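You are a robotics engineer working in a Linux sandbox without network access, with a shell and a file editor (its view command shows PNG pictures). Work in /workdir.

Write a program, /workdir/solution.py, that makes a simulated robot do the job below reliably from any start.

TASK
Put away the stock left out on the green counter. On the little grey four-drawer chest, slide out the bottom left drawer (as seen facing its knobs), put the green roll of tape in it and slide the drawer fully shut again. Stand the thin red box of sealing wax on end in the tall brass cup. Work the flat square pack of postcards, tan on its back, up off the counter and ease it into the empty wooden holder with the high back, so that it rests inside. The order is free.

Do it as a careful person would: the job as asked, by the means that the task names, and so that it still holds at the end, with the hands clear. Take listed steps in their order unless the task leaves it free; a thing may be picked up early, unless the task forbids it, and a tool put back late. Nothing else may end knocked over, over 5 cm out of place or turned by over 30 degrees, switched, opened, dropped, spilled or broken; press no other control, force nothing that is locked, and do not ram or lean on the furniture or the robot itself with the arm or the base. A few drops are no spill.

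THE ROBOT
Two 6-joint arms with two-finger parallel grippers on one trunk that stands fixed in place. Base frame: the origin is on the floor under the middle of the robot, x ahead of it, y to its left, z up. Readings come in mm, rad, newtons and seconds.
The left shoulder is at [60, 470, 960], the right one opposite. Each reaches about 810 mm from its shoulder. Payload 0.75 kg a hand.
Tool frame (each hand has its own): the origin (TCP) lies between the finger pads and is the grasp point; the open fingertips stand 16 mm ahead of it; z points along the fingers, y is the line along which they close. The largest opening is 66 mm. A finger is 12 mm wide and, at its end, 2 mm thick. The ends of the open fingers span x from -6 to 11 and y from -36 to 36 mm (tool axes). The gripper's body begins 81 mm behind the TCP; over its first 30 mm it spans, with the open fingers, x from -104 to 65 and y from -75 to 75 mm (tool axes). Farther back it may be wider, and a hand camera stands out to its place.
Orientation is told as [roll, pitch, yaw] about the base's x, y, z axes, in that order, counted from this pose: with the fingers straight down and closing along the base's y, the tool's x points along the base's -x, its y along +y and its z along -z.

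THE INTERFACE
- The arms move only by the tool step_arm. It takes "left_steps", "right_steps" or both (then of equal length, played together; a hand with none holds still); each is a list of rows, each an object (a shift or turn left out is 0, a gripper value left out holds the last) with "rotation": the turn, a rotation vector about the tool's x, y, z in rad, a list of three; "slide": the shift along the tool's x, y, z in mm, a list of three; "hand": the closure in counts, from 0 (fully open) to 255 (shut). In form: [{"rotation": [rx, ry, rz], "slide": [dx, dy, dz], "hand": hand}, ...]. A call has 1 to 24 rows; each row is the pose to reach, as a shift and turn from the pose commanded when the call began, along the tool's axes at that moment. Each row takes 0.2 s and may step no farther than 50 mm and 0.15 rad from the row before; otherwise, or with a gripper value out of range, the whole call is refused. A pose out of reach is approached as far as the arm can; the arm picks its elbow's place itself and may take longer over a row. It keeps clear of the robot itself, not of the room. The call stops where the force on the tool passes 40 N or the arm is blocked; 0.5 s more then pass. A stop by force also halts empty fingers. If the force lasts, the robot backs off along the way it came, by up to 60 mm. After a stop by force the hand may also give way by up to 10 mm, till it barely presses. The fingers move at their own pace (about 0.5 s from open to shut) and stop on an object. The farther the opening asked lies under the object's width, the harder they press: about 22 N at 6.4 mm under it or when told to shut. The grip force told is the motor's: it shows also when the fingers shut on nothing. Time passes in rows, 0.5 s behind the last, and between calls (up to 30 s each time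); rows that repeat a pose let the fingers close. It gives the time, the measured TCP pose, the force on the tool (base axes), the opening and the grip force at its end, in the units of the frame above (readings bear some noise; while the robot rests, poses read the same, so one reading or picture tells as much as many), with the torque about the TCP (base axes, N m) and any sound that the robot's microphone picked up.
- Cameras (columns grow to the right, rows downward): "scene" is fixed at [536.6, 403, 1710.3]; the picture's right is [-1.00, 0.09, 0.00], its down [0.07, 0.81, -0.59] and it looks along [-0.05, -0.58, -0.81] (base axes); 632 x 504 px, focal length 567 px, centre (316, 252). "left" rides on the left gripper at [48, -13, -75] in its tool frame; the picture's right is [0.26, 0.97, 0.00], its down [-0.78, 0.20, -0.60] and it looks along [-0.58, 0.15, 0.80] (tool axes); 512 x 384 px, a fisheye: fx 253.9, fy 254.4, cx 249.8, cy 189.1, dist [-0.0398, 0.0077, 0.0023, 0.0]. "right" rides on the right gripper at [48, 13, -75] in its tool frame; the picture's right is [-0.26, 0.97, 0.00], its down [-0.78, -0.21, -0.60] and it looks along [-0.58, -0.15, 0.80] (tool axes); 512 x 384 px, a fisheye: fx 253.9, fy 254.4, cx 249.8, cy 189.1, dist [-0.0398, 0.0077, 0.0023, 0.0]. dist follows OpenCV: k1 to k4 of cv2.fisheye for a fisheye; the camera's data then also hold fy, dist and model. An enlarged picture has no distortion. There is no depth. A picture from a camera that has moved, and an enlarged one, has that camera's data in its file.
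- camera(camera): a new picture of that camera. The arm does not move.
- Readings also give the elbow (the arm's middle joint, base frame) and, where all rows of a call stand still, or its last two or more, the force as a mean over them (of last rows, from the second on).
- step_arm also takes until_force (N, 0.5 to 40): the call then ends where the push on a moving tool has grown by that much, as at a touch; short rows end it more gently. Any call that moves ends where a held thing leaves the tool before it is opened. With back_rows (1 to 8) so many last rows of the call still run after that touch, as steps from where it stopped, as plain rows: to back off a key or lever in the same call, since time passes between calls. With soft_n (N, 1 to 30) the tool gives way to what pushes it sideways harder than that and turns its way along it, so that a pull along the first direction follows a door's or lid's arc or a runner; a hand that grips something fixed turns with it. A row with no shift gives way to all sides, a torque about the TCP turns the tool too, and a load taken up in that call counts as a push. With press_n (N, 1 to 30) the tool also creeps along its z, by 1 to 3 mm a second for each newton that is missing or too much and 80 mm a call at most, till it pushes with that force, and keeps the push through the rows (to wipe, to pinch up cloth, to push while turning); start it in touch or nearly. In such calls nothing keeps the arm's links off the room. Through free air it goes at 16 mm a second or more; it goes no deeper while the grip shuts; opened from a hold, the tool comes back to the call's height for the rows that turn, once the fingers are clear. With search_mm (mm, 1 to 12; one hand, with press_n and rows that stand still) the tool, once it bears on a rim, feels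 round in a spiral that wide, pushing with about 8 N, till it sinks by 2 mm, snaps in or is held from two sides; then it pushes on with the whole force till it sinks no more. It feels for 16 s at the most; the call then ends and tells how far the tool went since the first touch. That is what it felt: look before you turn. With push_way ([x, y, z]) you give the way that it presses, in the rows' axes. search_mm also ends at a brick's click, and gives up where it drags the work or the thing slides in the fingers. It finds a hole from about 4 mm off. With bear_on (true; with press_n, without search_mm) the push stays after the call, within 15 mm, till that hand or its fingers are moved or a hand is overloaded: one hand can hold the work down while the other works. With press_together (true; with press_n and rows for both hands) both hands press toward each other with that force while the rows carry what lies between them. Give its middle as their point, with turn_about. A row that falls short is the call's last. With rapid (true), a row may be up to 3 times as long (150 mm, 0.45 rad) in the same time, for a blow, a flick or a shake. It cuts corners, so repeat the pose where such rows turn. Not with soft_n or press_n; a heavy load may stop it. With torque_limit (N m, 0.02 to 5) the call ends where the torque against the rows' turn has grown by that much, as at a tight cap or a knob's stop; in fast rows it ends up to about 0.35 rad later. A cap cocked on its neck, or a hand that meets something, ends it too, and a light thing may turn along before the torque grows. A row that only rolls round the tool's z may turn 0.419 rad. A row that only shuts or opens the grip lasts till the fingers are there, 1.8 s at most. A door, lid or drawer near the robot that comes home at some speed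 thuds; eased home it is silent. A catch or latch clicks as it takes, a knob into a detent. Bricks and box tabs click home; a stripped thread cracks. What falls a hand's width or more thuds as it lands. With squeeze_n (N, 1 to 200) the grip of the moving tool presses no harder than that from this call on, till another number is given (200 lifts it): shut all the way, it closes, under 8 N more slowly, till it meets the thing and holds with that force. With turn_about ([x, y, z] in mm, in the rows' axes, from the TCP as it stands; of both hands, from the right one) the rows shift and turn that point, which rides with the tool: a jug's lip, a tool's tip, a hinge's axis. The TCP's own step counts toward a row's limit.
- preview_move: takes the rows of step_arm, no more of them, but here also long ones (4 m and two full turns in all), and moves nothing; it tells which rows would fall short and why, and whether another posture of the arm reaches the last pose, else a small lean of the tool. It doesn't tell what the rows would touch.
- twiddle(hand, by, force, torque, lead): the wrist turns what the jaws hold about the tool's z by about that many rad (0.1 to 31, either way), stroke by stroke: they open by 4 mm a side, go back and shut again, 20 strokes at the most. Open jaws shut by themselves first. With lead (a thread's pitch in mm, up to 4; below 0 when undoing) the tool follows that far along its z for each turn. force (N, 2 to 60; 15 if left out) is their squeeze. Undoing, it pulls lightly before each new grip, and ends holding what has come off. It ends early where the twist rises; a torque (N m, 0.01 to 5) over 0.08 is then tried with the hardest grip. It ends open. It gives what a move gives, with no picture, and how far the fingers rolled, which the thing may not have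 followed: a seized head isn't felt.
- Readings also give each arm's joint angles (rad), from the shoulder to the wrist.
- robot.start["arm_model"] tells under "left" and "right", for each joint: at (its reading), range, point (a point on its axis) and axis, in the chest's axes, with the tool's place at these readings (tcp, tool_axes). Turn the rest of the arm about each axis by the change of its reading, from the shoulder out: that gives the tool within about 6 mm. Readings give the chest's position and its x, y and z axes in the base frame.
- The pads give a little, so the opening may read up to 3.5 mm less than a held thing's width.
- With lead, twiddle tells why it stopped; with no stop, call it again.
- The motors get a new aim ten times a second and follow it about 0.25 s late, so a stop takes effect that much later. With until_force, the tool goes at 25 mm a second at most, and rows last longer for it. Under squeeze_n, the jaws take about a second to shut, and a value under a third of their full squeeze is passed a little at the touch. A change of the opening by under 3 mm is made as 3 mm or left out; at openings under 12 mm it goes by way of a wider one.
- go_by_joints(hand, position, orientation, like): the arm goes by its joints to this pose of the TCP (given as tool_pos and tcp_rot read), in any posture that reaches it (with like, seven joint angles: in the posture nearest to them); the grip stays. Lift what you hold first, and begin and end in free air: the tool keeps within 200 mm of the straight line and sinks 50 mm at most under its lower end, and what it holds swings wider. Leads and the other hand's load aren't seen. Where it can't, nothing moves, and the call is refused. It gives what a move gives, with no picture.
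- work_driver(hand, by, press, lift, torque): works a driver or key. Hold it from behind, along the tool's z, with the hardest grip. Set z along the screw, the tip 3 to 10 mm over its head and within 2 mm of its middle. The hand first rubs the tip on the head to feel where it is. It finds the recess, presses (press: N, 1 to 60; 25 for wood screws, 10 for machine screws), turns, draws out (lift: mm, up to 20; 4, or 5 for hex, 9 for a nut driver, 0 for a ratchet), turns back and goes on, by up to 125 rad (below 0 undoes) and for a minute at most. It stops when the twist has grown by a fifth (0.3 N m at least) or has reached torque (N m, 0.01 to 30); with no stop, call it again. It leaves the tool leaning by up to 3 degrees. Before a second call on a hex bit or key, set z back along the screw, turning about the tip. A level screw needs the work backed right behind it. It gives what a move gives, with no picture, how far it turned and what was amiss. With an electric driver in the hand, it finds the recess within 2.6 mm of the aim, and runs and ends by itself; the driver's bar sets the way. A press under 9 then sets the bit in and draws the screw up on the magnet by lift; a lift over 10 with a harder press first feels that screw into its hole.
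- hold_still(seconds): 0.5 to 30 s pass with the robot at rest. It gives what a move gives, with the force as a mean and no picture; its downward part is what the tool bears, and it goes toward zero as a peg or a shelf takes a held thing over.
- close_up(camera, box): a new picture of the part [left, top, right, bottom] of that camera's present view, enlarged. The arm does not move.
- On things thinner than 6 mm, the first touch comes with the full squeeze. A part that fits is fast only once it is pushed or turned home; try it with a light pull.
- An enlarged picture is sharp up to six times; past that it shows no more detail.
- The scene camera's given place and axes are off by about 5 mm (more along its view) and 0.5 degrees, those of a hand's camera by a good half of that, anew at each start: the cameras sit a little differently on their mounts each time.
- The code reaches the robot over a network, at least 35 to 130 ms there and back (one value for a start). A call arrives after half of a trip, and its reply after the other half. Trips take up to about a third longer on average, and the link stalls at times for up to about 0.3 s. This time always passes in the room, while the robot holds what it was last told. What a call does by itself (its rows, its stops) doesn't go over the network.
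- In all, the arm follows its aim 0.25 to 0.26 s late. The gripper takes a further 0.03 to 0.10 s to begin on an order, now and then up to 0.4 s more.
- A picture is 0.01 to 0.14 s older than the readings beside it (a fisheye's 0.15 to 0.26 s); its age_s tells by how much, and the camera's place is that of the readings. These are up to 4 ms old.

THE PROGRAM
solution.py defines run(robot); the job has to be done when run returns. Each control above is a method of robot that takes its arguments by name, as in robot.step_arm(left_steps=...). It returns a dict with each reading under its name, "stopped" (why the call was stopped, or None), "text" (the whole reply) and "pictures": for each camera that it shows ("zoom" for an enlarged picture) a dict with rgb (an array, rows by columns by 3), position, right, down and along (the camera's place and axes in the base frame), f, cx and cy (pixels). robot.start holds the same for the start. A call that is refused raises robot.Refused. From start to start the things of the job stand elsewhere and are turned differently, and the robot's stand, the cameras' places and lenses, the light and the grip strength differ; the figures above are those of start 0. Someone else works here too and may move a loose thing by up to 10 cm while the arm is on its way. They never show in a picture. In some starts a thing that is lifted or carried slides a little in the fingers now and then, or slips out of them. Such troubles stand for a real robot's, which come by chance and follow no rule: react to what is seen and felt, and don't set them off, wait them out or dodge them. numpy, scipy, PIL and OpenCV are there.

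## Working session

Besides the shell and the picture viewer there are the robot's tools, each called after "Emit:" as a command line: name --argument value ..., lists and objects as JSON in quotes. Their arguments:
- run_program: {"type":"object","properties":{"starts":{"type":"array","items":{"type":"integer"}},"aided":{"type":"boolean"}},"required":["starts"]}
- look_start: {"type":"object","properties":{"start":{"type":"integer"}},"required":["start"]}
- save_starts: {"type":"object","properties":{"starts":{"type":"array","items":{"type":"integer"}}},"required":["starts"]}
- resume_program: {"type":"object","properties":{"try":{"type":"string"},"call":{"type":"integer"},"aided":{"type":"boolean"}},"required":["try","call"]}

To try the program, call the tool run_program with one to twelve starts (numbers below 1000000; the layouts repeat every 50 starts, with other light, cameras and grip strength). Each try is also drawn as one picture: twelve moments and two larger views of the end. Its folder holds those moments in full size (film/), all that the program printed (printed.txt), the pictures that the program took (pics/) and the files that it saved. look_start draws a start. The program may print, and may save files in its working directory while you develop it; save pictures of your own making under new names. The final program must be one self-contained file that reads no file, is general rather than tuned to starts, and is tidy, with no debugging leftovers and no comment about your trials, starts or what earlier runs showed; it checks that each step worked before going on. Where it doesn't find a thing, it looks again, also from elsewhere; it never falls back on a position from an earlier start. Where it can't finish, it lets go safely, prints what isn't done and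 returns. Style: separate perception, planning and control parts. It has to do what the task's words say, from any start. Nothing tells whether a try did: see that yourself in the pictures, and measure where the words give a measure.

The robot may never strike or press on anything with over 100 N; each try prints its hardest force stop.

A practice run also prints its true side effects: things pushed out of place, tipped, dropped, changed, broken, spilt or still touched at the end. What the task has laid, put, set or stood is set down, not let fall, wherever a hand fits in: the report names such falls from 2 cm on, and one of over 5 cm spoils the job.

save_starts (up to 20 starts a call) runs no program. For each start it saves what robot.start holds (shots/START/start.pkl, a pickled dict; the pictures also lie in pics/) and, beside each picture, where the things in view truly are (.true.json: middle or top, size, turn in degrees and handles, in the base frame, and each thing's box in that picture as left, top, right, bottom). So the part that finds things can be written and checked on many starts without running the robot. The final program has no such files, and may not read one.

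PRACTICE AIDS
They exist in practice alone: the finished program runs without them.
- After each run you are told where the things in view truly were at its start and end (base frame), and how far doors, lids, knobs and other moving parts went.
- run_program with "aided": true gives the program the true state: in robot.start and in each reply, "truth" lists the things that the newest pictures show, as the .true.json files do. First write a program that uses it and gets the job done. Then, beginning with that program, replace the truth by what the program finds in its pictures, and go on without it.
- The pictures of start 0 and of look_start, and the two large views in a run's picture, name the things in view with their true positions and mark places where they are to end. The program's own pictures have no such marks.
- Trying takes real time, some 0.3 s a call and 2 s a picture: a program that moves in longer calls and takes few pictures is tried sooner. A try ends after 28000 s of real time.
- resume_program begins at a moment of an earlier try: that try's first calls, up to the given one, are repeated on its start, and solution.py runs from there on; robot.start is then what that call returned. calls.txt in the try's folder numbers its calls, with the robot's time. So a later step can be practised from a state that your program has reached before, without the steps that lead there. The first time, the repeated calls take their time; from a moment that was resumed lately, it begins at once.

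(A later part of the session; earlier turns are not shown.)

```bash
cd /workdir/dev; cat parts/p4*.py parts/p5*.py
```

```text
# ======================================================================================================
# Perception: finding things anywhere on the counter
# ======================================================================================================

# Lowest and highest brightness, redness and blueness, counted from the counter's own.
COLOURS = {
    "chest": ((-1.1, 0.12, -0.2), (0.5, 0.5, 0.08)),
    "holder": ((-2.2, 0.5, -0.52), (0.15, 1.4, 0.08)),
    "cup": ((-1.8, 0.05, -1.2), (0.1, 1.45, -0.27)),
    "pack": ((-0.5, 0.05, -0.35), (1.2, 1.15, 0.3)),
    "wax": ((-1.8, 0.7, -0.8), (0.3, 2.4, -0.15)),
    "tape": ((-1.2, 0.04, -0.3), (1.0, 0.55, 0.28)),
}
# The ways a thing can rest on the counter, the usual one first, each with the turns that tell apart.
POSTURES = {
    "chest": [(np.eye(4), range(-20, 21, 5))],
    "holder": [(np.eye(4), range(0, 360, 6))],
    "cup": [(np.eye(4), [0])],
    "pack": [(shift(z=PACK_HALF[2]), range(0, 180, 6))],
    "wax": [(shift(z=WAX_HALF[2]), range(0, 180, 6)), (shift(z=WAX_HALF[0]) @ spin(1, 90), range(0, 180, 6)),
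            (shift(z=WAX_HALF[1]) @ spin(0, 90), range(0, 180, 15))],
    "tape": [(shift(z=TAPE_HALF), [0]), (shift(z=TAPE_OUTER) @ spin(0, 90), range(0, 180, 15))],
}
# Where the stock belongs: the container, the height of its floor, and the x, y, yaws, tilts and turns it may rest at.
HOMES = {
    "wax": ("cup", CUP_FLOOR, range(-12, 13, 8), range(-12, 13, 8), range(0, 180, 15), (-25, 0, 25), [spin(0, 90)]),
    "tape": ("drawer", DRAWER_FLOOR, range(10, 57, 6), range(-21, 22, 7), range(0, 180, 15), (0, 90), [np.eye(4)]),
    "pack": ("holder", HOLDER_FLOOR, (-3, 3), range(-8, 41, 4), [90], range(10, 171, 5), [np.eye(4), spin(2, 90)]),
}
EVEN_SUPPORT = 0.33
REFUTED, ENOUGH_EVIDENCE, GOOD_EVIDENCE, AMPLE_EVIDENCE = -0.06, 0.12, 0.22, 0.7
NEARBY = 140.0

# A pose in the parent's frame (None is the base), and the doubt about it; the arguments of Belief.put.
Place = collections.namedtuple("Place", "where doubt parent", defaults=(ON_COUNTER, None))


@functools.cache
def berths(name):
    """Poses, in its container's frame, in which a thing can rest on that container's floor."""
    container, floor, *ranges, turns = HOMES[name]
    x, y, yaw, tilt = grid(*ranges)
    poses = np.concatenate([shift(x, y) @ spin(2, yaw) @ spin(1, tilt) @ turned for turned in turns])
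    skins = carry(poses, SHAPES[name].skin)
    lifts = floor - skins[..., 2].min(-1)
    fitting = SHAPES[container].distance(skins + (lifts[:, None, None] + 3) * Z).min(-1) > 1.5
    return (shift(z=lifts) @ poses)[fitting]


def find_counter(belief, views, xs, ys):
    """Places the counter, which stands square in front of the robot, at the best of these spots for its corner."""
    spots = np.stack(grid(xs, ys, [COUNTER_TOP]), -1)
    scores, tiles = np.zeros(len(spots)), spots[:, 0] // 50 * 1000 + spots[:, 1] // 50
    for view, tile in itertools.product(views, np.unique(tiles)):
        group = spots[tiles == tile]
        points, ways = own_outline(view, SHAPES["counter"], pose(group.mean(0)))
        pixels = view.project(points + (group - group.mean(0))[:, None])
        match = view.edge_match(pixels, view.normals(points, ways), 3)
        lengthwise = np.abs(ways[:, 1]) > 0.5
        shown = ~view.lookup(view.blind, pixels[:, lengthwise])
        scores[tiles == tile] += match[:, lengthwise].sum(1) / (shown.sum(1) + 20) + match[:, ~lengthwise].sum(1) / 50
    belief.put("counter", pose(spots[scores.argmax()]), [15, 15, 0.2, 0.001, 0.001, 0.01])


def relative_tones(belief, view):
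    """The picture's tones less those of the bare counter in it, or None if hardly any of that shows."""
    top = carry(belief["counter"], np.stack(grid(np.arange(10, 400, 15), np.arange(100, 940, 15), [0.5]), -1))
    top = top[view.shows(top)]
    bare = top[uncovered(view, top, belief.places(), None)]
    tones = cv2.blur(view.tones, (3, 3))
    return tones - np.median(view.lookup(tones, view.project(bare)), axis=0) if len(bare) > 15 else None


class Search:
    """Weighs and seeks things in pictures taken at one time, by their colours and their edges."""

    def __init__(self, belief, views):
        self.belief, self.views = belief, views
        self.tones = {view: relative_tones(belief, view) for view in views}

    def coloured(self, view, name):
        low, high = COLOURS[name]
        return ((self.tones[view] > low) & (self.tones[view] < high)).all(-1)

    def evidence(self, name, by_colour=True):
        """Fits a thing to the pictures; above zero they speak for its pose, below zero against it."""
        total = 0.0
        for view in self.views:
            sighting = fit(self.belief, view, [name], reaches=(5, 2)).get(name)
            if sighting is None:
                continue
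            merit = sighting.support
            if by_colour and self.tones[view] is not None:
                points = carry(self.belief[name], SHAPES[name].paint)
                points = points[view.shows(points) & uncovered(view, points, self.belief.places(), name)]
                if len(points) > 2:
                    merit *= min(1, 0.3 + view.lookup(self.coloured(view, name), view.project(points)).mean())
            breadth = np.linalg.eigvalsh(np.cov(view.project(sighting.points).T))[0]
            total += sighting.share * min(1, len(sighting.points) / 25) * min(1, breadth / 16) * (merit - EVEN_SUPPORT)
        return total

    def weigh(self, name, place=None):
        """The evidence for a thing's believed place, or for another, and that place refined; the belief is kept."""
        before = self.belief.save()
        if place:
            self.belief.put(name, *place)
        parent = self.belief.parent(name)
        for view in self.views if parent else ():
            best_fit(self.belief, view, [name])
        evidence = self.evidence(name)
        place = Place(self.belief.within_parent(name), LET_GO if parent else ON_COUNTER, parent)
        self.belief.restore(before)
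        return evidence, place

    def choose(self, name, poses, doubt, parent):
        """Puts a thing at the likeliest of these poses, the first being favoured, and gives the evidence for it."""
        before, outcomes = self.belief.save(), []
        for where in poses:
            self.belief.restore(before)
            self.belief.put(name, where, doubt, parent)
            for view in self.views:
                best_fit(self.belief, view, [name])
            outcomes.append((self.evidence(name, by_colour=False) - 0.04 * bool(outcomes), self.belief.save()))
        evidence, after = max(outcomes, key=lambda outcome: outcome[0])
        self.belief.restore(after)
        return evidence

    def seek(self, name, tumbled):
        """The best evidence for any resting place of a thing, and that place; places far from the last count less."""
        belief = self.belief
        last = belief[name][:3, 3] if name in belief.ties else None
        places = [Place(where) for view in self.views if self.tones[view] is not None
                  for posture in POSTURES[name][:None if tumbled else 1]
                  for where in self._candidates(view, name, *posture)]
        if tumbled and belief.knows(HOMES[name][0]):
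            places += [place for view in self.views for place in self._berths(view, name)]
        outcomes = [(0.0, None)]
        for evidence, place in (self.weigh(name, place) for place in places):
            point = (belief[place.parent] @ place.where if place.parent else place.where)[:3, 3]
            outcomes.append((evidence - 0.15 * (last is not None and length((point - last)[:2]) > NEARBY), place))
        return max(outcomes, key=lambda outcome: outcome[0])

    def _berths(self, view, name, count=3):
        view.pose = self.belief[view.camera + " camera"]
        container = HOMES[name][0]
        frame = self.belief[container]
        walls = {part: self.belief[part] for part in (container, self.belief.parent(container)) if part}
        if not view.shows(carry(frame, SHAPES[container].skin)).any():
            return []
        scores = []
        for where in berths(name):
            points, ways = own_outline(view, SHAPES[name], frame @ where)
            seen = view.shows(points) & uncovered(view, points, walls, name)
            match = view.edge_match(view.project(points), view.normals(points, ways), 2.5 / view.pixel_size(frame[:3, 3]))
            scores.append(match[seen].sum() / (seen.sum() + 0.2 * len(seen)))
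        return [Place(berths(name)[best], LET_GO, container) for best in np.argsort(scores)[::-1][:count]]

    def _candidates(self, view, name, posture, yaws, count=3):
        view.pose = self.belief[view.camera + " camera"]
        spots = carry(self.belief["counter"], np.stack(grid(np.arange(0, 520, 4), np.arange(60, 940, 4), [0]), -1))
        hidden = view.blind.copy()
        others = {other: where for other, where in self.belief.places().items() if other != name}
        for other, where in others.items():
            if other != "counter":
                hidden |= view.silhouette(SHAPES[other], where)
        coloured = self.coloured(view, name) & ~hidden
        probes = posture[:3, 3] + np.array([[-18, 0, 0], [0, 0, 0], [18, 0, 0]]) if name == "tape" else \
            carry(posture, SHAPES[name].paint.mean(0, keepdims=True))
        spots = spots[view.lookup(coloured, view.project(spots[:, None] + probes)).any(1)]
        for other, where in others.items():
            spots = spots[SHAPES[other].distance(carry(inverse(where), spots + 15 * Z)) > 6]
        found = [entry for yaw in yaws
                 for entry in self._score(view, SHAPES[name], spin(2, yaw) @ posture, spots, coloured, hidden)]
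        chosen = []
        for _, where in sorted(found, key=lambda entry: -entry[0]):
            if len(chosen) < count and all(max(np.array(apart(where, other)) / (15, 0.3)) > 1 for other in chosen):
                chosen.append(where)
        return chosen

    @staticmethod
    def _score(view, shape, posture, spots, coloured, hidden):
        """The best spot for a posture, and its score, in each part of the counter that has the thing's colour."""
        pixels = view.project(spots[:, None] + carry(posture, shape.paint))
        share = view.lookup(coloured, pixels).mean(1) / np.maximum(1 - view.lookup(hidden, pixels).mean(1), 0.4)
        spots, share = spots[share > 0.65], share[share > 0.65]
        tiles = spots[:, 0] // 80 * 1000 + spots[:, 1] // 80
        for tile in np.unique(tiles):
            group = spots[tiles == tile]
            middle = group.mean(0)
            points, ways = own_outline(view, shape, pose(middle) @ posture, spacing=7)
            match = view.edge_match(view.project(points + (group - middle)[:, None]), view.normals(points, ways),
                                    3.5 / view.pixel_size(middle))
            scores = match.mean(1) + 0.2 * share[tiles == tile]
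            yield scores.max(), pose(group[scores.argmax()]) @ posture


class Eyes:
    """Takes pictures and keeps the belief in line with them."""

    def __init__(self, robot, belief):
        self.robot, self.belief = robot, belief
        self.tumbled = set()

    def first_look(self):
        """Finds the counter and the things in the start's pictures and calibrates the hand cameras on the fingers."""
        belief, pictures = self.belief, self.robot.start["pictures"]
        for side in ARMS:
            best_fit(belief, View(side, pictures[side], belief), [side])
        views = [View(camera, pictures[camera], belief) for camera in ("scene", *ARMS)]
        untouched = belief.save()
        find_counter(belief, views[:1], np.arange(150, 450, 5), np.arange(-900, -350, 5))
        self.take_in(views[:1], COLOURS)
        self.track(views[1:])
        x, y = belief["counter"][:2, 3]
        find_counter(belief, views, x + np.arange(-72, 73, 4), y + np.arange(-150, 150, 4))
        places = belief.places()
        belief.restore(untouched)
        for name, where in places.items():
            belief.put(name, where)
        self.take_in(views, COLOURS)

    def look(self, *cameras, closely=None):
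        """Looks with the cameras and gives the views; "close-up" is the scene camera enlarged on a point."""
        views = [self.view(camera, closely) for camera in cameras]
        self.take_in(views)
        return views

    def look_for(self, name, *cameras, closely=None):
        """Like look, but seeks one thing all over the pictures and gives the evidence for where it then is."""
        return self.take_in([self.view(camera, closely) for camera in cameras], [name])[name]

    def locate(self, views, name, poses, doubt, parent=None):
        """Settles where a thing is that doesn't simply lie on the counter; see Search.choose."""
        return Search(self.belief, views).choose(name, poses, doubt, parent)

    def view(self, camera, closely=None):
        if camera != "close-up":
            return View(camera, self.robot.camera(camera=camera)["pictures"][camera], self.belief)
        whole = View("scene", self.robot.start["pictures"]["scene"], self.belief)
        half = np.minimum(np.array([175, 140]) / whole.pixel_size(closely), whole.size / 2)
        middle = np.clip(whole.project(closely), half, whole.size - half)
        reply = self.robot.close_up(camera="scene", box=[int(edge) for edge in np.r_[middle - half, middle + half]])
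        return View("scene", reply["pictures"]["zoom"], self.belief)

    def track(self, views):
        """Fits all known things to each picture, leaving out those that it doesn't bear out; gives their names."""
        belief, doubtful = self.belief, set()
        for view in views:
            before = belief.save()
            parts = best_fit(belief, view, list(belief.places()))
            weak = {name for name, part in parts.items() if part.support < EVEN_SUPPORT}
            if weak:
                belief.restore(before)
                best_fit(belief, view, [name for name in parts if name not in weak])
            doubtful |= weak
        return doubtful

    def take_in(self, views, watch=()):
        """Updates the belief. Watched, doubtful and missing things are sought anew; gives the evidence for each."""
        belief, before = self.belief, self.belief.save()
        doubtful = self.track(views)
        search, evidence, changes = Search(belief, views), {}, {}
        for name in COLOURS:
            if name not in watch and (belief.parent(name) or belief.knows(name) and name not in doubtful):
                continue
            evidence[name], place = search.weigh(name) if name in belief.ties else (0.0, None)
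            if name not in watch and belief.knows(name) and evidence[name] > REFUTED:
                continue
            enough = ENOUGH_EVIDENCE if name in watch else GOOD_EVIDENCE
            better, elsewhere = search.seek(name, name in self.tumbled)
            if better > max(enough, 1.15 * evidence[name] + 0.04):
                evidence[name], changes[name] = better, elsewhere
                belief.put(name, *elsewhere)
            elif evidence[name] > enough and name in belief.missing:
                changes[name] = place
                belief.put(name, *place)
            elif evidence[name] < REFUTED and belief.knows(name):
                changes[name] = None
                belief.missing.add(name)
        if changes:
            belief.restore(before)
            for name, place in changes.items():
                if place:
                    belief.put(name, *place)
                else:
                    belief.missing.add(name)
            self.track(views)
        return evidence


# ======================================================================================================
# Planning: room to move, and ways through it
# ======================================================================================================

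BODY_MARGIN = 8.0
ARM_MARGIN = 15.0
TRAVEL_MARGIN = 22.0
AMPLE = 30.0
JOINT_REACH = np.array([600, 600, 450, 170, 200, 110])
CHANCE = np.random.default_rng(0)


def joint_line(corners, step):
    """Joint angles along straight lines through the corners (the first left out), about a step of the hand apart."""
    return np.concatenate([np.linspace(a, b, int(length((b - a) * JOINT_REACH) / step) + 2)[1:]
                           for a, b in zip(corners, corners[1:])])


def distance_from(belief, name):
    into = inverse(belief[name])
    return lambda points: SHAPES[name].distance(carry(into, points))


class Room:
    """What one arm has to keep clear of, with its fingers opened to a gap and with or without what it holds."""

    def __init__(self, belief, side, gap=None, load=True, ignore=()):
        self.belief, self.side, self.arm = belief, side, ARMS[side]
        self.flex = from_twist(belief.state(side))
        held = belief.held(side)
        self.balls = self.arm.hand_balls(belief.gap[side] if gap is None else gap)
        self.balls[-len(self.arm.body):, 3] += BODY_MARGIN
        if held and load:
            skin = carry(inverse(belief[side]) @ belief[held], SHAPES[held].skin)
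            self.balls = np.r_[self.balls, np.c_[skin, np.zeros(len(skin))]]
        centres, radii = belief.balls(OTHER[side])
        self.obstacles = [ROBOT_STAND.distance]
        if OTHER[side] not in ignore:
            self.obstacles.append(lambda points: (length(points[..., None, :] - centres) - radii).min(-1) - ARM_MARGIN)
        self.obstacles += [distance_from(belief, name) for name in belief.things() if name not in (*ignore, held)]

    def joints(self, tools):
        return self.arm.solve(tools @ inverse(self.flex))

    def clearance(self, q):
        """The least distance from anything, for each row of joint angles."""
        links, link_radii = self.arm.link_balls(q)
        centres = np.concatenate([links, carry(self.arm.tool(q) @ self.flex, self.balls[:, :3])], -2)
        radii = np.r_[link_radii + BODY_MARGIN, self.balls[:, 3]]
        middles = centres.mean(0)
        reaches = radii + length(centres - middles).max(0) + AMPLE
        clearance = np.full(len(q), AMPLE)
        for distance in self.obstacles:
            near = distance(middles) < reaches
            if near.any():
                clearance = np.minimum(clearance, (distance(centres[:, near]) - radii[near]).min(-1))
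        return clearance

    def ease(self, *stages):
        """For each candidate, the least of its stages' clearances and joint leeways (0.01 rad counts as 1 mm).

        The stages follow each other, so no joint may have to go the long way round between them.
        """
        joints = [self.joints(tools) for tools in stages]
        ease = 100 * np.min([np.minimum(self.arm.leeway(q), 2.5 - np.abs(q - joints[0]).max(-1)) for q in joints], axis=0)
        for q in joints:
            open_still = np.flatnonzero(ease > 0)
            for first in range(0, len(open_still), 400):
                chunk = open_still[first:first + 400]
                ease[chunk] = np.minimum(ease[chunk], self.clearance(q[chunk]))
        return ease

    def effort(self, tools):
        """A small cost for the way from where the arm is."""
        return length((self.joints(tools) - self.belief.links(self.side)) * JOINT_REACH) / 200

    def run(self, tools, ways, margin, most, step=4.0):
        """How far each tool pose can go along its way with this ease; below zero if it lacks that from the start."""
        spare = self.ease(tools) - margin
        run, going = np.minimum(spare, 0), np.flatnonzero(spare > 0)
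        for distance in np.arange(step, most + step, step):
            ahead = self.ease(pose(distance * ways[going]) @ tools[going]) - margin
            run[going] += step * spare[going] / (spare[going] - np.minimum(ahead, 0))
            spare[going] = ahead
            going = going[ahead > 0]
        return run

    def route(self, goal):
        """Corners of a free way in joint space from where the arm is to the goal; straight if that will do."""
        start = self.belief.links(self.side)
        ways = [[start, goal]]
        for spread, count in itertools.product((0.12, 0.25, 0.45), (1, 2)):
            for _ in range(60):
                mixes = np.sort(CHANCE.uniform(0, 1, (count, 1)), axis=0)
                vias = start + (goal - start) * mixes + spread * (CHANCE.normal(size=(count, 6)) - np.eye(6)[1])
                if self.arm.leeway(vias).min() > 0:
                    ways.append([start, *vias, goal])
        ways.sort(key=lambda corners: length(np.diff(corners, axis=0) * JOINT_REACH).sum())
        ends = self.clearance(np.array([start, goal]))
        for corners in ways:
            path = joint_line(corners, 25)
            from_ends = length((path[:, None] - [start, goal]) * JOINT_REACH)
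            if (self.clearance(path) > np.minimum((ends - 2 + 0.15 * from_ends).min(1), TRAVEL_MARGIN)).all():
                return corners
        raise Setback(f"the {self.side} arm has no free way")


def optimise(merit, bounds, rounds=10, count=160):
    """The best values within their bounds and their merit, by the cross-entropy method; merit takes an array of each."""
    low, high = np.transpose(bounds)
    samples = CHANCE.uniform(low, high, (8 * count, len(low)))
    for _ in range(rounds):
        merits = merit(*samples.T)
        best = samples[np.argsort(-merits)[:count // 8]]
        fresh = CHANCE.multivariate_normal(best[:count // 16].mean(0), 1.5 * np.atleast_2d(np.cov(best.T)), count)
        samples = np.r_[best[:count // 16], np.clip(fresh, low, high)]
    return merits.max(), best[0]


def best_plan(what, merit, bounds, *choices, least=0):
    """The choices and values, in that order, with the most merit, which has to pass the least."""
    outcomes = [(*optimise(functools.partial(merit, *chosen), bounds), chosen) for chosen in itertools.product(*choices)]
    most, values, chosen = max(outcomes, key=lambda outcome: outcome[0])
    if most <= least:
        raise NoRoom(f"there is no room to {what}")
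    return (*chosen, *values)


def rated(ease, cost, enough=8.0):
    """Merit of a candidate: more for ease up to enough, less for cost, and not above zero without room."""
    return np.where(ease > 0, np.maximum(100 + 2 * np.minimum(ease, enough) - cost, 1), ease)


def heading_to(side, point):
    return azimuth(point - ARMS[side].shoulder)


def backed(tools, distance):
    return tools @ shift(z=-distance)


def raised(poses, height):
    return shift(z=height) @ poses


def pinch(depth=0):
    """The tool's pose from a point that lies between its pads, this far behind the fingertips."""
    return shift(-3.5, 0, depth - FINGERTIP)
```

```bash
cd /workdir/dev; cat parts/p6*.py
```

```text
# ======================================================================================================
# Planning: where to hold each thing and how to bring it to its place
# ======================================================================================================

# The arm, its tool's pose in the thing's frame, the gap to come with and the width that the fingers will meet.
Grasp = collections.namedtuple("Grasp", "side grip gap width")

STAND_OFF = 60.0
KNOB_GAP, DRAG_GAP = 26.0, 50.0
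PACK_GRIP_DEPTH = 17.0
PACK_OVERHANG = 27.0
PACK_FOOT, PACK_TIPPING_LEAN = 16.0, 12.0
WAX_ENDS = [spin(2, end) @ spin(0, face) for end in (90, -90) for face in range(0, 360, 90)]
PACK_EDGES = [spin(2, edge) @ spin(0, face) for edge in range(0, 360, 90) for face in (0, 180)]


def half_size(half, frame):
    return np.abs(half @ frame[:3, :3])


def plan_rest(belief, side):
    """A pose out of the other arm's way, from which the hand's camera overlooks the counter."""
    room, sign = Room(belief, side, ignore=[OTHER[side]]), ARMS[side].sign

    def tool(x, y, z):
        return shift(x, -sign * y, z) @ aim(20 * sign, 70)

    def merit(x, y, z):
        return rated(room.ease(tool(x, y, z)), (abs(x - 260) + abs(y - 290) + abs(z - 1100)) / 10, AMPLE)

    return tool(*best_plan("rest the arm", merit, [(180, 320), (220, 340), (1030, 1150)]))


def plan_way_out(belief, side):
    """A pose a little away from where the tool is, along the way that gains room fastest."""
    room, tool = Room(belief, side), belief[side]
    ways = np.stack(grid(*[np.linspace(-1, 1, 5)] * 3), -1)
    ways = unit(ways[(length(ways) > 0.9) & (ways[:, 2] >= 0)])
    gains = sum(np.minimum(room.ease(pose(ways * distance) @ tool), distance) / np.sqrt(distance)
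                for distance in (3, 6, 12, 20, 32, 50))
    return pose(50 * ways[np.argmax(gains + 2 * ways @ (Z - tool[:3, 2]))]) @ tool


def plan_lookout(belief, point):
    """An arm, an empty one if possible, and a tool pose from which its camera looks down on the point from nearby."""
    rooms = {side: Room(belief, side, gap=None if belief.held(side) else FULL_GAP, ignore=[OTHER[side]]) for side in ARMS}

    def tool(side, heading, pitch, distance):
        sight = pose(point) @ aim(heading_to(side, point) + heading, pitch)
        return backed(sight, distance) @ spin(1, 12) @ pose(-ARMS[side].camera[:3, 3])

    def merit(side, heading, pitch, distance):
        cost = abs(pitch - 62) / 2 + abs(heading) / 10 + distance / 15 + length(point - ARMS[side].shoulder) / 50
        return rated(rooms[side].ease(tool(side, heading, pitch, distance)), cost + 40 * bool(belief.held(side)), AMPLE)

    side, *values = best_plan("look closely", merit, [(-40, 40), (25, 75), (230, 420)], ARMS)
    return side, tool(side, *values)


def search_spots(belief, name):
    """Points to look at when a thing is missing: where it was last, where it belongs, and all over the counter."""
    known = [other for other in (name, HOMES.get(name, [name])[0]) if other in belief.ties]
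    spots = carry(belief["counter"], np.stack(grid((100, 300), (250, 450, 650, 850), [0]), -1))
    return [middle_of(belief, other) for other in dict.fromkeys(known)] + list(spots)


def middle_of(belief, name):
    return carry(belief[name], SHAPES[name].skin).mean(0)


def plan_put_down(belief, side):
    """A tool pose that lays the held thing on a free spot of the counter where the left arm can take it well."""
    name = belief.held(side)
    hold, front = inverse(belief[name]) @ belief[side], belief["counter"][0, 3]
    opened, loaded = Room(belief, side, gap=belief.gap[side] + 12, load=False), Room(belief, side, ignore=["counter"])
    taker = Room(belief, "left", gap=FULL_GAP, load=False, ignore=[name, "right"])
    bottoms = [np.eye(4), spin(0, 180)] + [spin(1, 90), spin(1, -90)] * (name == "wax")

    def laid(bottom, x, y, heading, tilt):
        level = spin(2, -azimuth((bottom @ hold)[:3, 2])) @ bottom
        turned = spin(2, heading) @ spin(1, np.maximum(tilt, 0)) @ level
        return shift(front + x, y, COUNTER_TOP + 0.5 - carry(turned, SHAPES[name].skin)[..., 2].min(-1)) @ turned

    def merit(bottom, x, y, heading, tilt):
        thing = laid(bottom, x, y, heading, tilt)
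        tool, toward = thing @ hold, heading_to("left", thing[:, :3, 3])
        ease = np.minimum(opened.ease(tool, raised(tool, 40), backed(tool, 40)) + 4, loaded.ease(tool) - 10)
        taking = backed(pose(thing[:, :3, 3]) @ aim(toward, 40), 55)
        askew = np.abs(np.sin(np.radians(azimuth(thing[:, :3, 1]) - toward))) * (name == "wax")
        handy = np.clip(taker.ease(taking, backed(taking, STAND_OFF)), -20, 20)
        return rated(ease, np.maximum(tilt, 0) + 30 * askew + (20 - handy) / 2 + abs(y - 70) / 15 + abs(x - 100) / 10)

    bounds = [(75, 130), (-250, 250), (-180, 180), (-30, 60)]
    return laid(*best_plan(f"put the {name} down", merit, bounds, bottoms)) @ hold


# ---- The drawer and the tape

def drawer_at(extension):
    return shift(-np.asarray(extension)) @ DRAWER_SHUT


def drawer_extension(belief):
    return DRAWER_SHUT[0, 3] - belief.within_parent("drawer")[0, 3]


def plan_knob_grasp(belief, extension, least=0):
    sides = [side for side in ARMS if not belief.held(side)]
    rooms = {side: Room(belief, side, gap=KNOB_GAP, ignore=["drawer"]) for side in sides}
    ends = belief["drawer"], belief["chest"] @ drawer_at(extension)

    def grip(heading, pitch):
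        return pose(KNOB) @ aim(heading, pitch) @ pinch(6.5)

    def merit(side, heading, pitch):
        stages = [backed(end @ grip(heading, pitch), back) for end in ends for back in (0, STAND_OFF)]
        return rated(rooms[side].ease(*stages), abs(heading) + abs(pitch - 33) / 4 + (side == "left"))

    side, *values = best_plan("take the knob", merit, [(-14, 14), (22, 58)], sides, least=least)
    return Grasp(side, grip(*values), KNOB_GAP, 2 * KNOB_RADIUS)


def plan_tape_grasp(belief, least=0, any_arm=False):
    """Across the roll where it lies flat, by its faces where it stands on its rim; the right arm is to post it."""
    tape = belief["tape"]
    flat = abs(tape[2, 2]) > 0.7
    sides = list(ARMS) if any_arm else ["left" if flat else "right"]
    gap, width = (FULL_GAP, 2 * TAPE_OUTER) if flat else (40, 2 * TAPE_HALF)
    rooms = {side: Room(belief, side, gap=gap) for side in sides}

    def tool(side, heading, pitch):
        if flat:
            return pose(tape[:3, 3]) @ aim(heading_to(side, tape[:3, 3]) + heading, pitch) @ pinch(3.5)
        return pose(tape[:3, 3]) @ aim(azimuth(tape[:3, 2]) + 90 * np.sign(heading), pitch) @ pinch(-9)

    def merit(side, heading, pitch):
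        grasp = tool(side, heading, pitch)
        ease = np.minimum(rooms[side].ease(grasp) + 4, rooms[side].ease(backed(grasp, STAND_OFF), raised(grasp, 40)))
        return rated(ease, abs(pitch - 55) / 5 + abs(heading) / 20)

    side, *values = best_plan("take the tape", merit, [(-100, 100), (35, 90)], sides, least=least)
    return Grasp(side, inverse(tape) @ tool(side, *values), gap, width)


def plan_handover(belief, giver):
    """Where the giver shows the tape, low over the counter, and how the other hand takes it by its faces."""
    taker, held = OTHER[giver], inverse(belief[giver]) @ belief["tape"]
    outward = azimuth(held[2, :3])
    rooms = Room(belief, giver, ignore=[taker]), Room(belief, taker, gap=40, ignore=[giver, "tape"])
    front = belief["counter"][0, 3]

    def showing(x, y, z, heading, pitch, roll):
        return shift(front + x, y, COUNTER_TOP + z) @ aim(ARMS[giver].sign * heading, pitch, roll)

    def grip(flip, angle):
        return aim(outward + 180 + angle, 0, flip) @ pinch(12 - TAPE_OUTER)

    def merit(flip, angle, x, y, z, *turns):
        giving = showing(x, y, z, *turns)
        taking = giving @ held @ grip(flip, angle)
        ease = np.minimum(rooms[0].ease(giving, backed(giving, 50)), rooms[1].ease(taking, backed(taking, STAND_OFF)))
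        return rated(ease, z / 5 + abs(angle) / 4 + np.maximum(130 - x, 0) / 6, 20)

    flip, angle, *values = best_plan("hand the tape over", merit, [(-30, 30), (50, 220), (-120, 120), (50, 200), (20, 110),
                                                                 (5, 85), (-100, 100)], (90, -90))
    return showing(*values), Grasp(taker, grip(flip, angle), 40, 2 * TAPE_HALF)


def plan_posting(belief, side):
    """Tool poses in the drawer's frame, from above its mouth to as deep in it as the tape can be brought."""
    room, drawer = Room(belief, side, gap=2 * TAPE_HALF + 6), belief["drawer"]
    middle = (inverse(belief[side]) @ belief["tape"])[:3, 3]

    def entry(quarter, x, y, heading, pitch, roll, way_heading, way_pitch):
        way = aim(way_heading, way_pitch)[..., :3, 2]
        return pose(-36 * way) @ shift(x, y, DRAWER_RIM) @ aim(heading, pitch, quarter + roll) @ pose(-middle), way

    def run(*values):
        tool, way = entry(*values)
        return room.run(drawer @ tool, way @ drawer[:3, :3].T, 2.5, 76)

    def merit(*values):
        return (run(*values) - 36) * -entry(*values)[1][..., 2]

    values = best_plan("put the tape into the drawer", merit, [(14, 32), (-10, 10), (-55, 55), (30, 80), (-40, 40),
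                                                              (-40, 40), (45, 85)], (-135, -45, 45, 135))
    tool, way = entry(*values)
    return pose(way * np.array([0, 0.3, 1])[:, None] * run(*np.array(values)[:, None])) @ tool


# ---- The wax

WAX_SETTING = [(-75, 75), (0, 12), (0, 12), (0, 12), (0, 30)]


def wax_into_cup(belief, side, grip, heading, offset, lean, drop, entry_lean):
    """Tool poses from above the cup down into it, and their cost; the grip is counted from the wax's upper end."""
    cup = belief["cup"][:3, 3]
    facing = pose(cup) @ spin(2, heading_to(side, cup))
    level = spin(1, 90) @ grip
    upright = spin(2, heading - azimuth(level[..., :3, 2])) @ shift(z=WAX_HALF[1]) @ level
    foot = CUP_FLOOR + drop + WAX_HALF[2] * np.sin(np.radians(lean))
    stages = [facing @ shift(-offset * part, 0, foot * part + (CUP_HEIGHT + 32) * (1 - part))
              @ spin(1, -lean * part - entry_lean * (1 - part)) @ upright for part in np.linspace(0, 1, 5)]
    return stages, abs(heading) / 40 + offset / 4 + lean / 3 + drop + entry_lean / 12


def wax_ends(belief):
    """Frames of the wax whose x runs along it and whose z points up, or whose x points down if it stands on end."""
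    return [end for end in WAX_ENDS if (belief["wax"] @ end)[2, 2] - (belief["wax"] @ end)[2, 0] > 0.6]


def wax_gap(end):
    return min(2 * half_size(WAX_HALF, end)[1] + 28, FULL_GAP)


def wax_grip(end, roll, pitch, along, below):
    x, _, z = half_size(WAX_HALF, end)
    return shift(along - x, 0, z - np.minimum(below, 2 * z - 4)) @ aim(0, pitch, roll) @ pinch()


def wax_grasp(side, end, *grip):
    return Grasp(side, end @ wax_grip(end, *grip), wax_gap(end), 2 * half_size(WAX_HALF, end)[1])


def wax_grasp_ease(belief, side, end, hold):
    room, tool = Room(belief, side, gap=wax_gap(end)), belief["wax"] @ end @ hold
    return np.minimum(room.ease(tool) + 3, room.ease(backed(tool, STAND_OFF), raised(tool, 40)))


def plan_wax_grasp(belief, least=0):
    """Near one end and aslant, so that the same hold will stand the box in the cup."""

    def merit(side, end, roll, pitch, along, below, *setting):
        hold = wax_grip(end, roll, pitch, along, below)
        stages, cost = wax_into_cup(belief, side, hold, *setting)
        ease = np.minimum(wax_grasp_ease(belief, side, end, hold),
                          Room(belief, side, gap=wax_gap(end) - 18, ignore=["wax"]).ease(*stages))
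        overlap = np.minimum(along / np.maximum(np.cos(np.radians(pitch)), 0.01), below / np.sin(np.radians(pitch)))
        return rated(ease, cost + np.maximum(24 - overlap, 0) + np.maximum(18 - np.minimum(along, below), 0))

    return wax_grasp(*best_plan("stand the wax in the cup", merit, [(10, 135), (12, 40), (10, 32), *WAX_SETTING],
                                ["left"], wax_ends(belief), (0, 180), least=least)[:6])


def plan_wax_lift(belief):
    """From above and near the middle, only to move the box."""

    def merit(side, end, roll, pitch, along, below):
        ease = wax_grasp_ease(belief, side, end, wax_grip(end, roll, pitch, along, below))
        return rated(ease, abs(pitch - 80) / 6 + (WAX_HALF[1] - along) / 4 + (26 - below) / 3)

    return wax_grasp(*best_plan("lift the wax", merit, [(30, 90), (20, WAX_HALF[1]), (14, 26)],
                                ARMS, wax_ends(belief), (0, 180)))


def plan_wax_setting(belief, side):
    """Tool poses in the cup's frame that stand the held wax in it."""
    hold = inverse(belief["wax"]) @ belief[side]
    hold = min((inverse(end) @ hold for end in WAX_ENDS), key=lambda grip: grip[0, 3])
    room = Room(belief, side, gap=belief.gap[side] + 10, load=False)
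    loaded = Room(belief, side)

    def merit(*setting):
        stages, cost = wax_into_cup(belief, side, hold, *setting)
        return rated(np.minimum(room.ease(*stages), loaded.ease(*stages[:-1]) - 3), cost + room.effort(stages[0]))

    stages = wax_into_cup(belief, side, hold, *best_plan("stand the wax in the cup", merit, WAX_SETTING))[0]
    return inverse(belief["cup"]) @ np.array(stages)


# ---- The pack of postcards

PACK_SETTING = [(-35, PACK_TIPPING_LEAN), (-50, PACK_TIPPING_LEAN)]


def near_edge(pack):
    """The pack's frame turned so that z is up and x points from the edge nearest the robot to the far one."""
    return max(PACK_EDGES, key=lambda edge: (pack @ edge)[0, 0] + (pack @ edge)[2, 2])


def pack_in_holder(height, face, lean):
    """In the holder's frame, the pose of a pack that stands with its x down and leans toward the high back."""
    foot = shift(0, PACK_FOOT, HOLDER_FLOOR + PACK_HALF[2] * np.abs(np.sin(np.radians(lean))))
    return foot @ spin(0, -np.asarray(lean)) @ spin(2, face) @ spin(1, 90) @ shift(-height / 2)


def pack_into_holder(height, grip, face, lean, hand_lean):
    """Tool poses that set the pack down at a lean, the gap to open to, and tool poses that then tip it over."""
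    standing = pack_in_holder(height, face, lean) @ grip
    setting = [raised(standing, 100), raised(standing, 40), standing]
    slant = np.radians(PACK_TIPPING_LEAN + 8 - np.minimum(hand_lean, lean))
    gap = np.minimum(13 * np.tan(slant) + 2 * PACK_HALF[2] / np.cos(slant) + 12, FULL_GAP)
    tipping = []
    for part in (0, 0.5, 1):
        pack = pack_in_holder(height, face, lean + part * (PACK_TIPPING_LEAN - lean))
        hand = pack_in_holder(height, face, lean + part * np.minimum(hand_lean - lean, 0))
        front = -np.sign(face)
        tip = pack @ shift(PACK_GRIP_DEPTH - 2 - height / 2, grip[..., 1, 3] + FINGERTIP * grip[..., 1, 2], front * PACK_HALF[2])
        turned = (hand @ grip)[..., :3, :3]
        tipping.append(pose(tip[..., :3, 3] - front * hand[..., :3, 2] * np.asarray(gap / 2)[..., None], turned) @ pinch())
    return setting, gap, tipping


def rate_pack_setting(belief, side, height, grip, face, lean, hand_lean):
    setting, _, tipping = pack_into_holder(height, grip, face, lean, hand_lean)
    holder = belief["holder"]
    ease = np.minimum(Room(belief, side, gap=10, load=False, ignore=["pack"]).ease(*(holder @ tool for tool in setting)),
                      Room(belief, side, gap=26, load=False, ignore=["pack"]).ease(
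                          holder @ tipping[-1], backed(holder @ tipping[-1], 40)) + 4)
    return ease, (PACK_TIPPING_LEAN - lean) / 5 + (PACK_TIPPING_LEAN - np.minimum(hand_lean, lean)) / 5


def plan_pack_drag(belief):
    """An arm, and tool poses with which its fingertips draw the pack along till it juts out over the counter's front."""
    edge = near_edge(belief["pack"])
    flat, (x, _, z) = belief["pack"] @ edge, half_size(PACK_HALF, edge)
    rooms = {side: Room(belief, side, gap=DRAG_GAP, ignore=["pack"]) for side in ARMS}
    others = [distance_from(belief, name) for name in belief.things() if name not in ("pack", "counter")]
    skin = carry(inverse(edge), SHAPES["pack"].skin)

    def packs(y):
        goal = np.stack(np.broadcast_arrays(belief["counter"][0, 3] + x - PACK_OVERHANG, y, flat[2, 3]), -1)
        return [pose(flat[:3, 3] + part * (goal - flat[:3, 3])) @ spin(2, (1 - part ** 2) * azimuth(flat[:3, 0]))
                for part in np.linspace(0, 1, 6)]

    def tools(side, y, heading, pitch):
        touch = shift(8, 0, z) @ aim(heading_to(side, flat[:3, 3]) + heading, pitch) @ pinch()
        return [pack @ touch for pack in packs(y)]

    def merit(side, y, heading, pitch):
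        stages = tools(side, y, heading, pitch)
        free = np.min([distance(carry(pack, skin)).min(-1) for pack in packs(y)[1:] for distance in others], axis=0)
        ease = np.minimum(rooms[side].ease(raised(stages[0], 40), *stages), free + 3)
        return rated(ease, abs(y - flat[1, 3]) / 20 + abs(y + 190) / 15 + abs(heading) / 15 + abs(pitch - 80) / 4)

    side, *values = best_plan("draw the pack to the edge", merit, [(-330, -60), (-70, 70), (45, 88)], ARMS)
    return side, np.array(tools(side, *values))


def plan_pack_grasp(belief, least=0):
    """A grasp that hooks one finger under the overhang, and the tool's pose in the pack's frame once it is shut."""
    edge = near_edge(belief["pack"])
    flat, (x, _, z) = belief["pack"] @ edge, half_size(PACK_HALF, edge)

    def hold(roll, angle, depth=PACK_GRIP_DEPTH):
        return shift(depth - x) @ aim(angle, 0, roll) @ pinch()

    def gap(tilt):
        return (PACK_GRIP_DEPTH * np.sin(np.radians(tilt)) + 2 * z) / np.cos(np.radians(tilt)) + 18

    def hook(roll, angle, tilt):
        return shift(-x, 0, -z) @ spin(1, tilt) @ shift(x, 0, gap(tilt) / 2 - 6) @ hold(roll, angle)

    def merit(side, roll, face, angle, tilt, *setting):
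        ease, cost = rate_pack_setting(belief, side, 2 * x, hold(roll, angle), face, *setting)
        grasp = flat @ hook(roll, angle, tilt)
        reaching = Room(belief, side, gap=36, ignore=["pack"]).ease(grasp, backed(grasp, 35), raised(grasp, 80))
        return rated(np.minimum(ease, reaching + 4), cost + abs(angle) / 8 + tilt / 4)

    side, roll, _, angle, tilt, *_ = best_plan("take the pack", merit, [(-50, 50), (8, 45), *PACK_SETTING],
                                               ["right"], (90, -90), (90, -90), least=least)
    lifted = shift(x, 0, -z) @ spin(1, tilt) @ shift(-x, 0, z) @ hold(roll, angle)
    return Grasp(side, edge @ hook(roll, angle, tilt), gap(tilt), 2 * z), edge @ lifted, edge @ hold(roll, angle)


def plan_pack_setting(belief, side):
    """In the holder's frame: see pack_into_holder."""
    hold = inverse(belief["pack"]) @ belief[side]
    edge = min(PACK_EDGES, key=lambda edge: (inverse(edge) @ hold)[0, 3])
    height, grip = 2 * half_size(PACK_HALF, edge)[0], inverse(edge) @ hold

    def merit(*setting):
        return rated(*rate_pack_setting(belief, side, height, grip, *setting))

    return pack_into_holder(height, grip, *best_plan("stand the pack in the holder", merit, PACK_SETTING, (90, -90)))
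```

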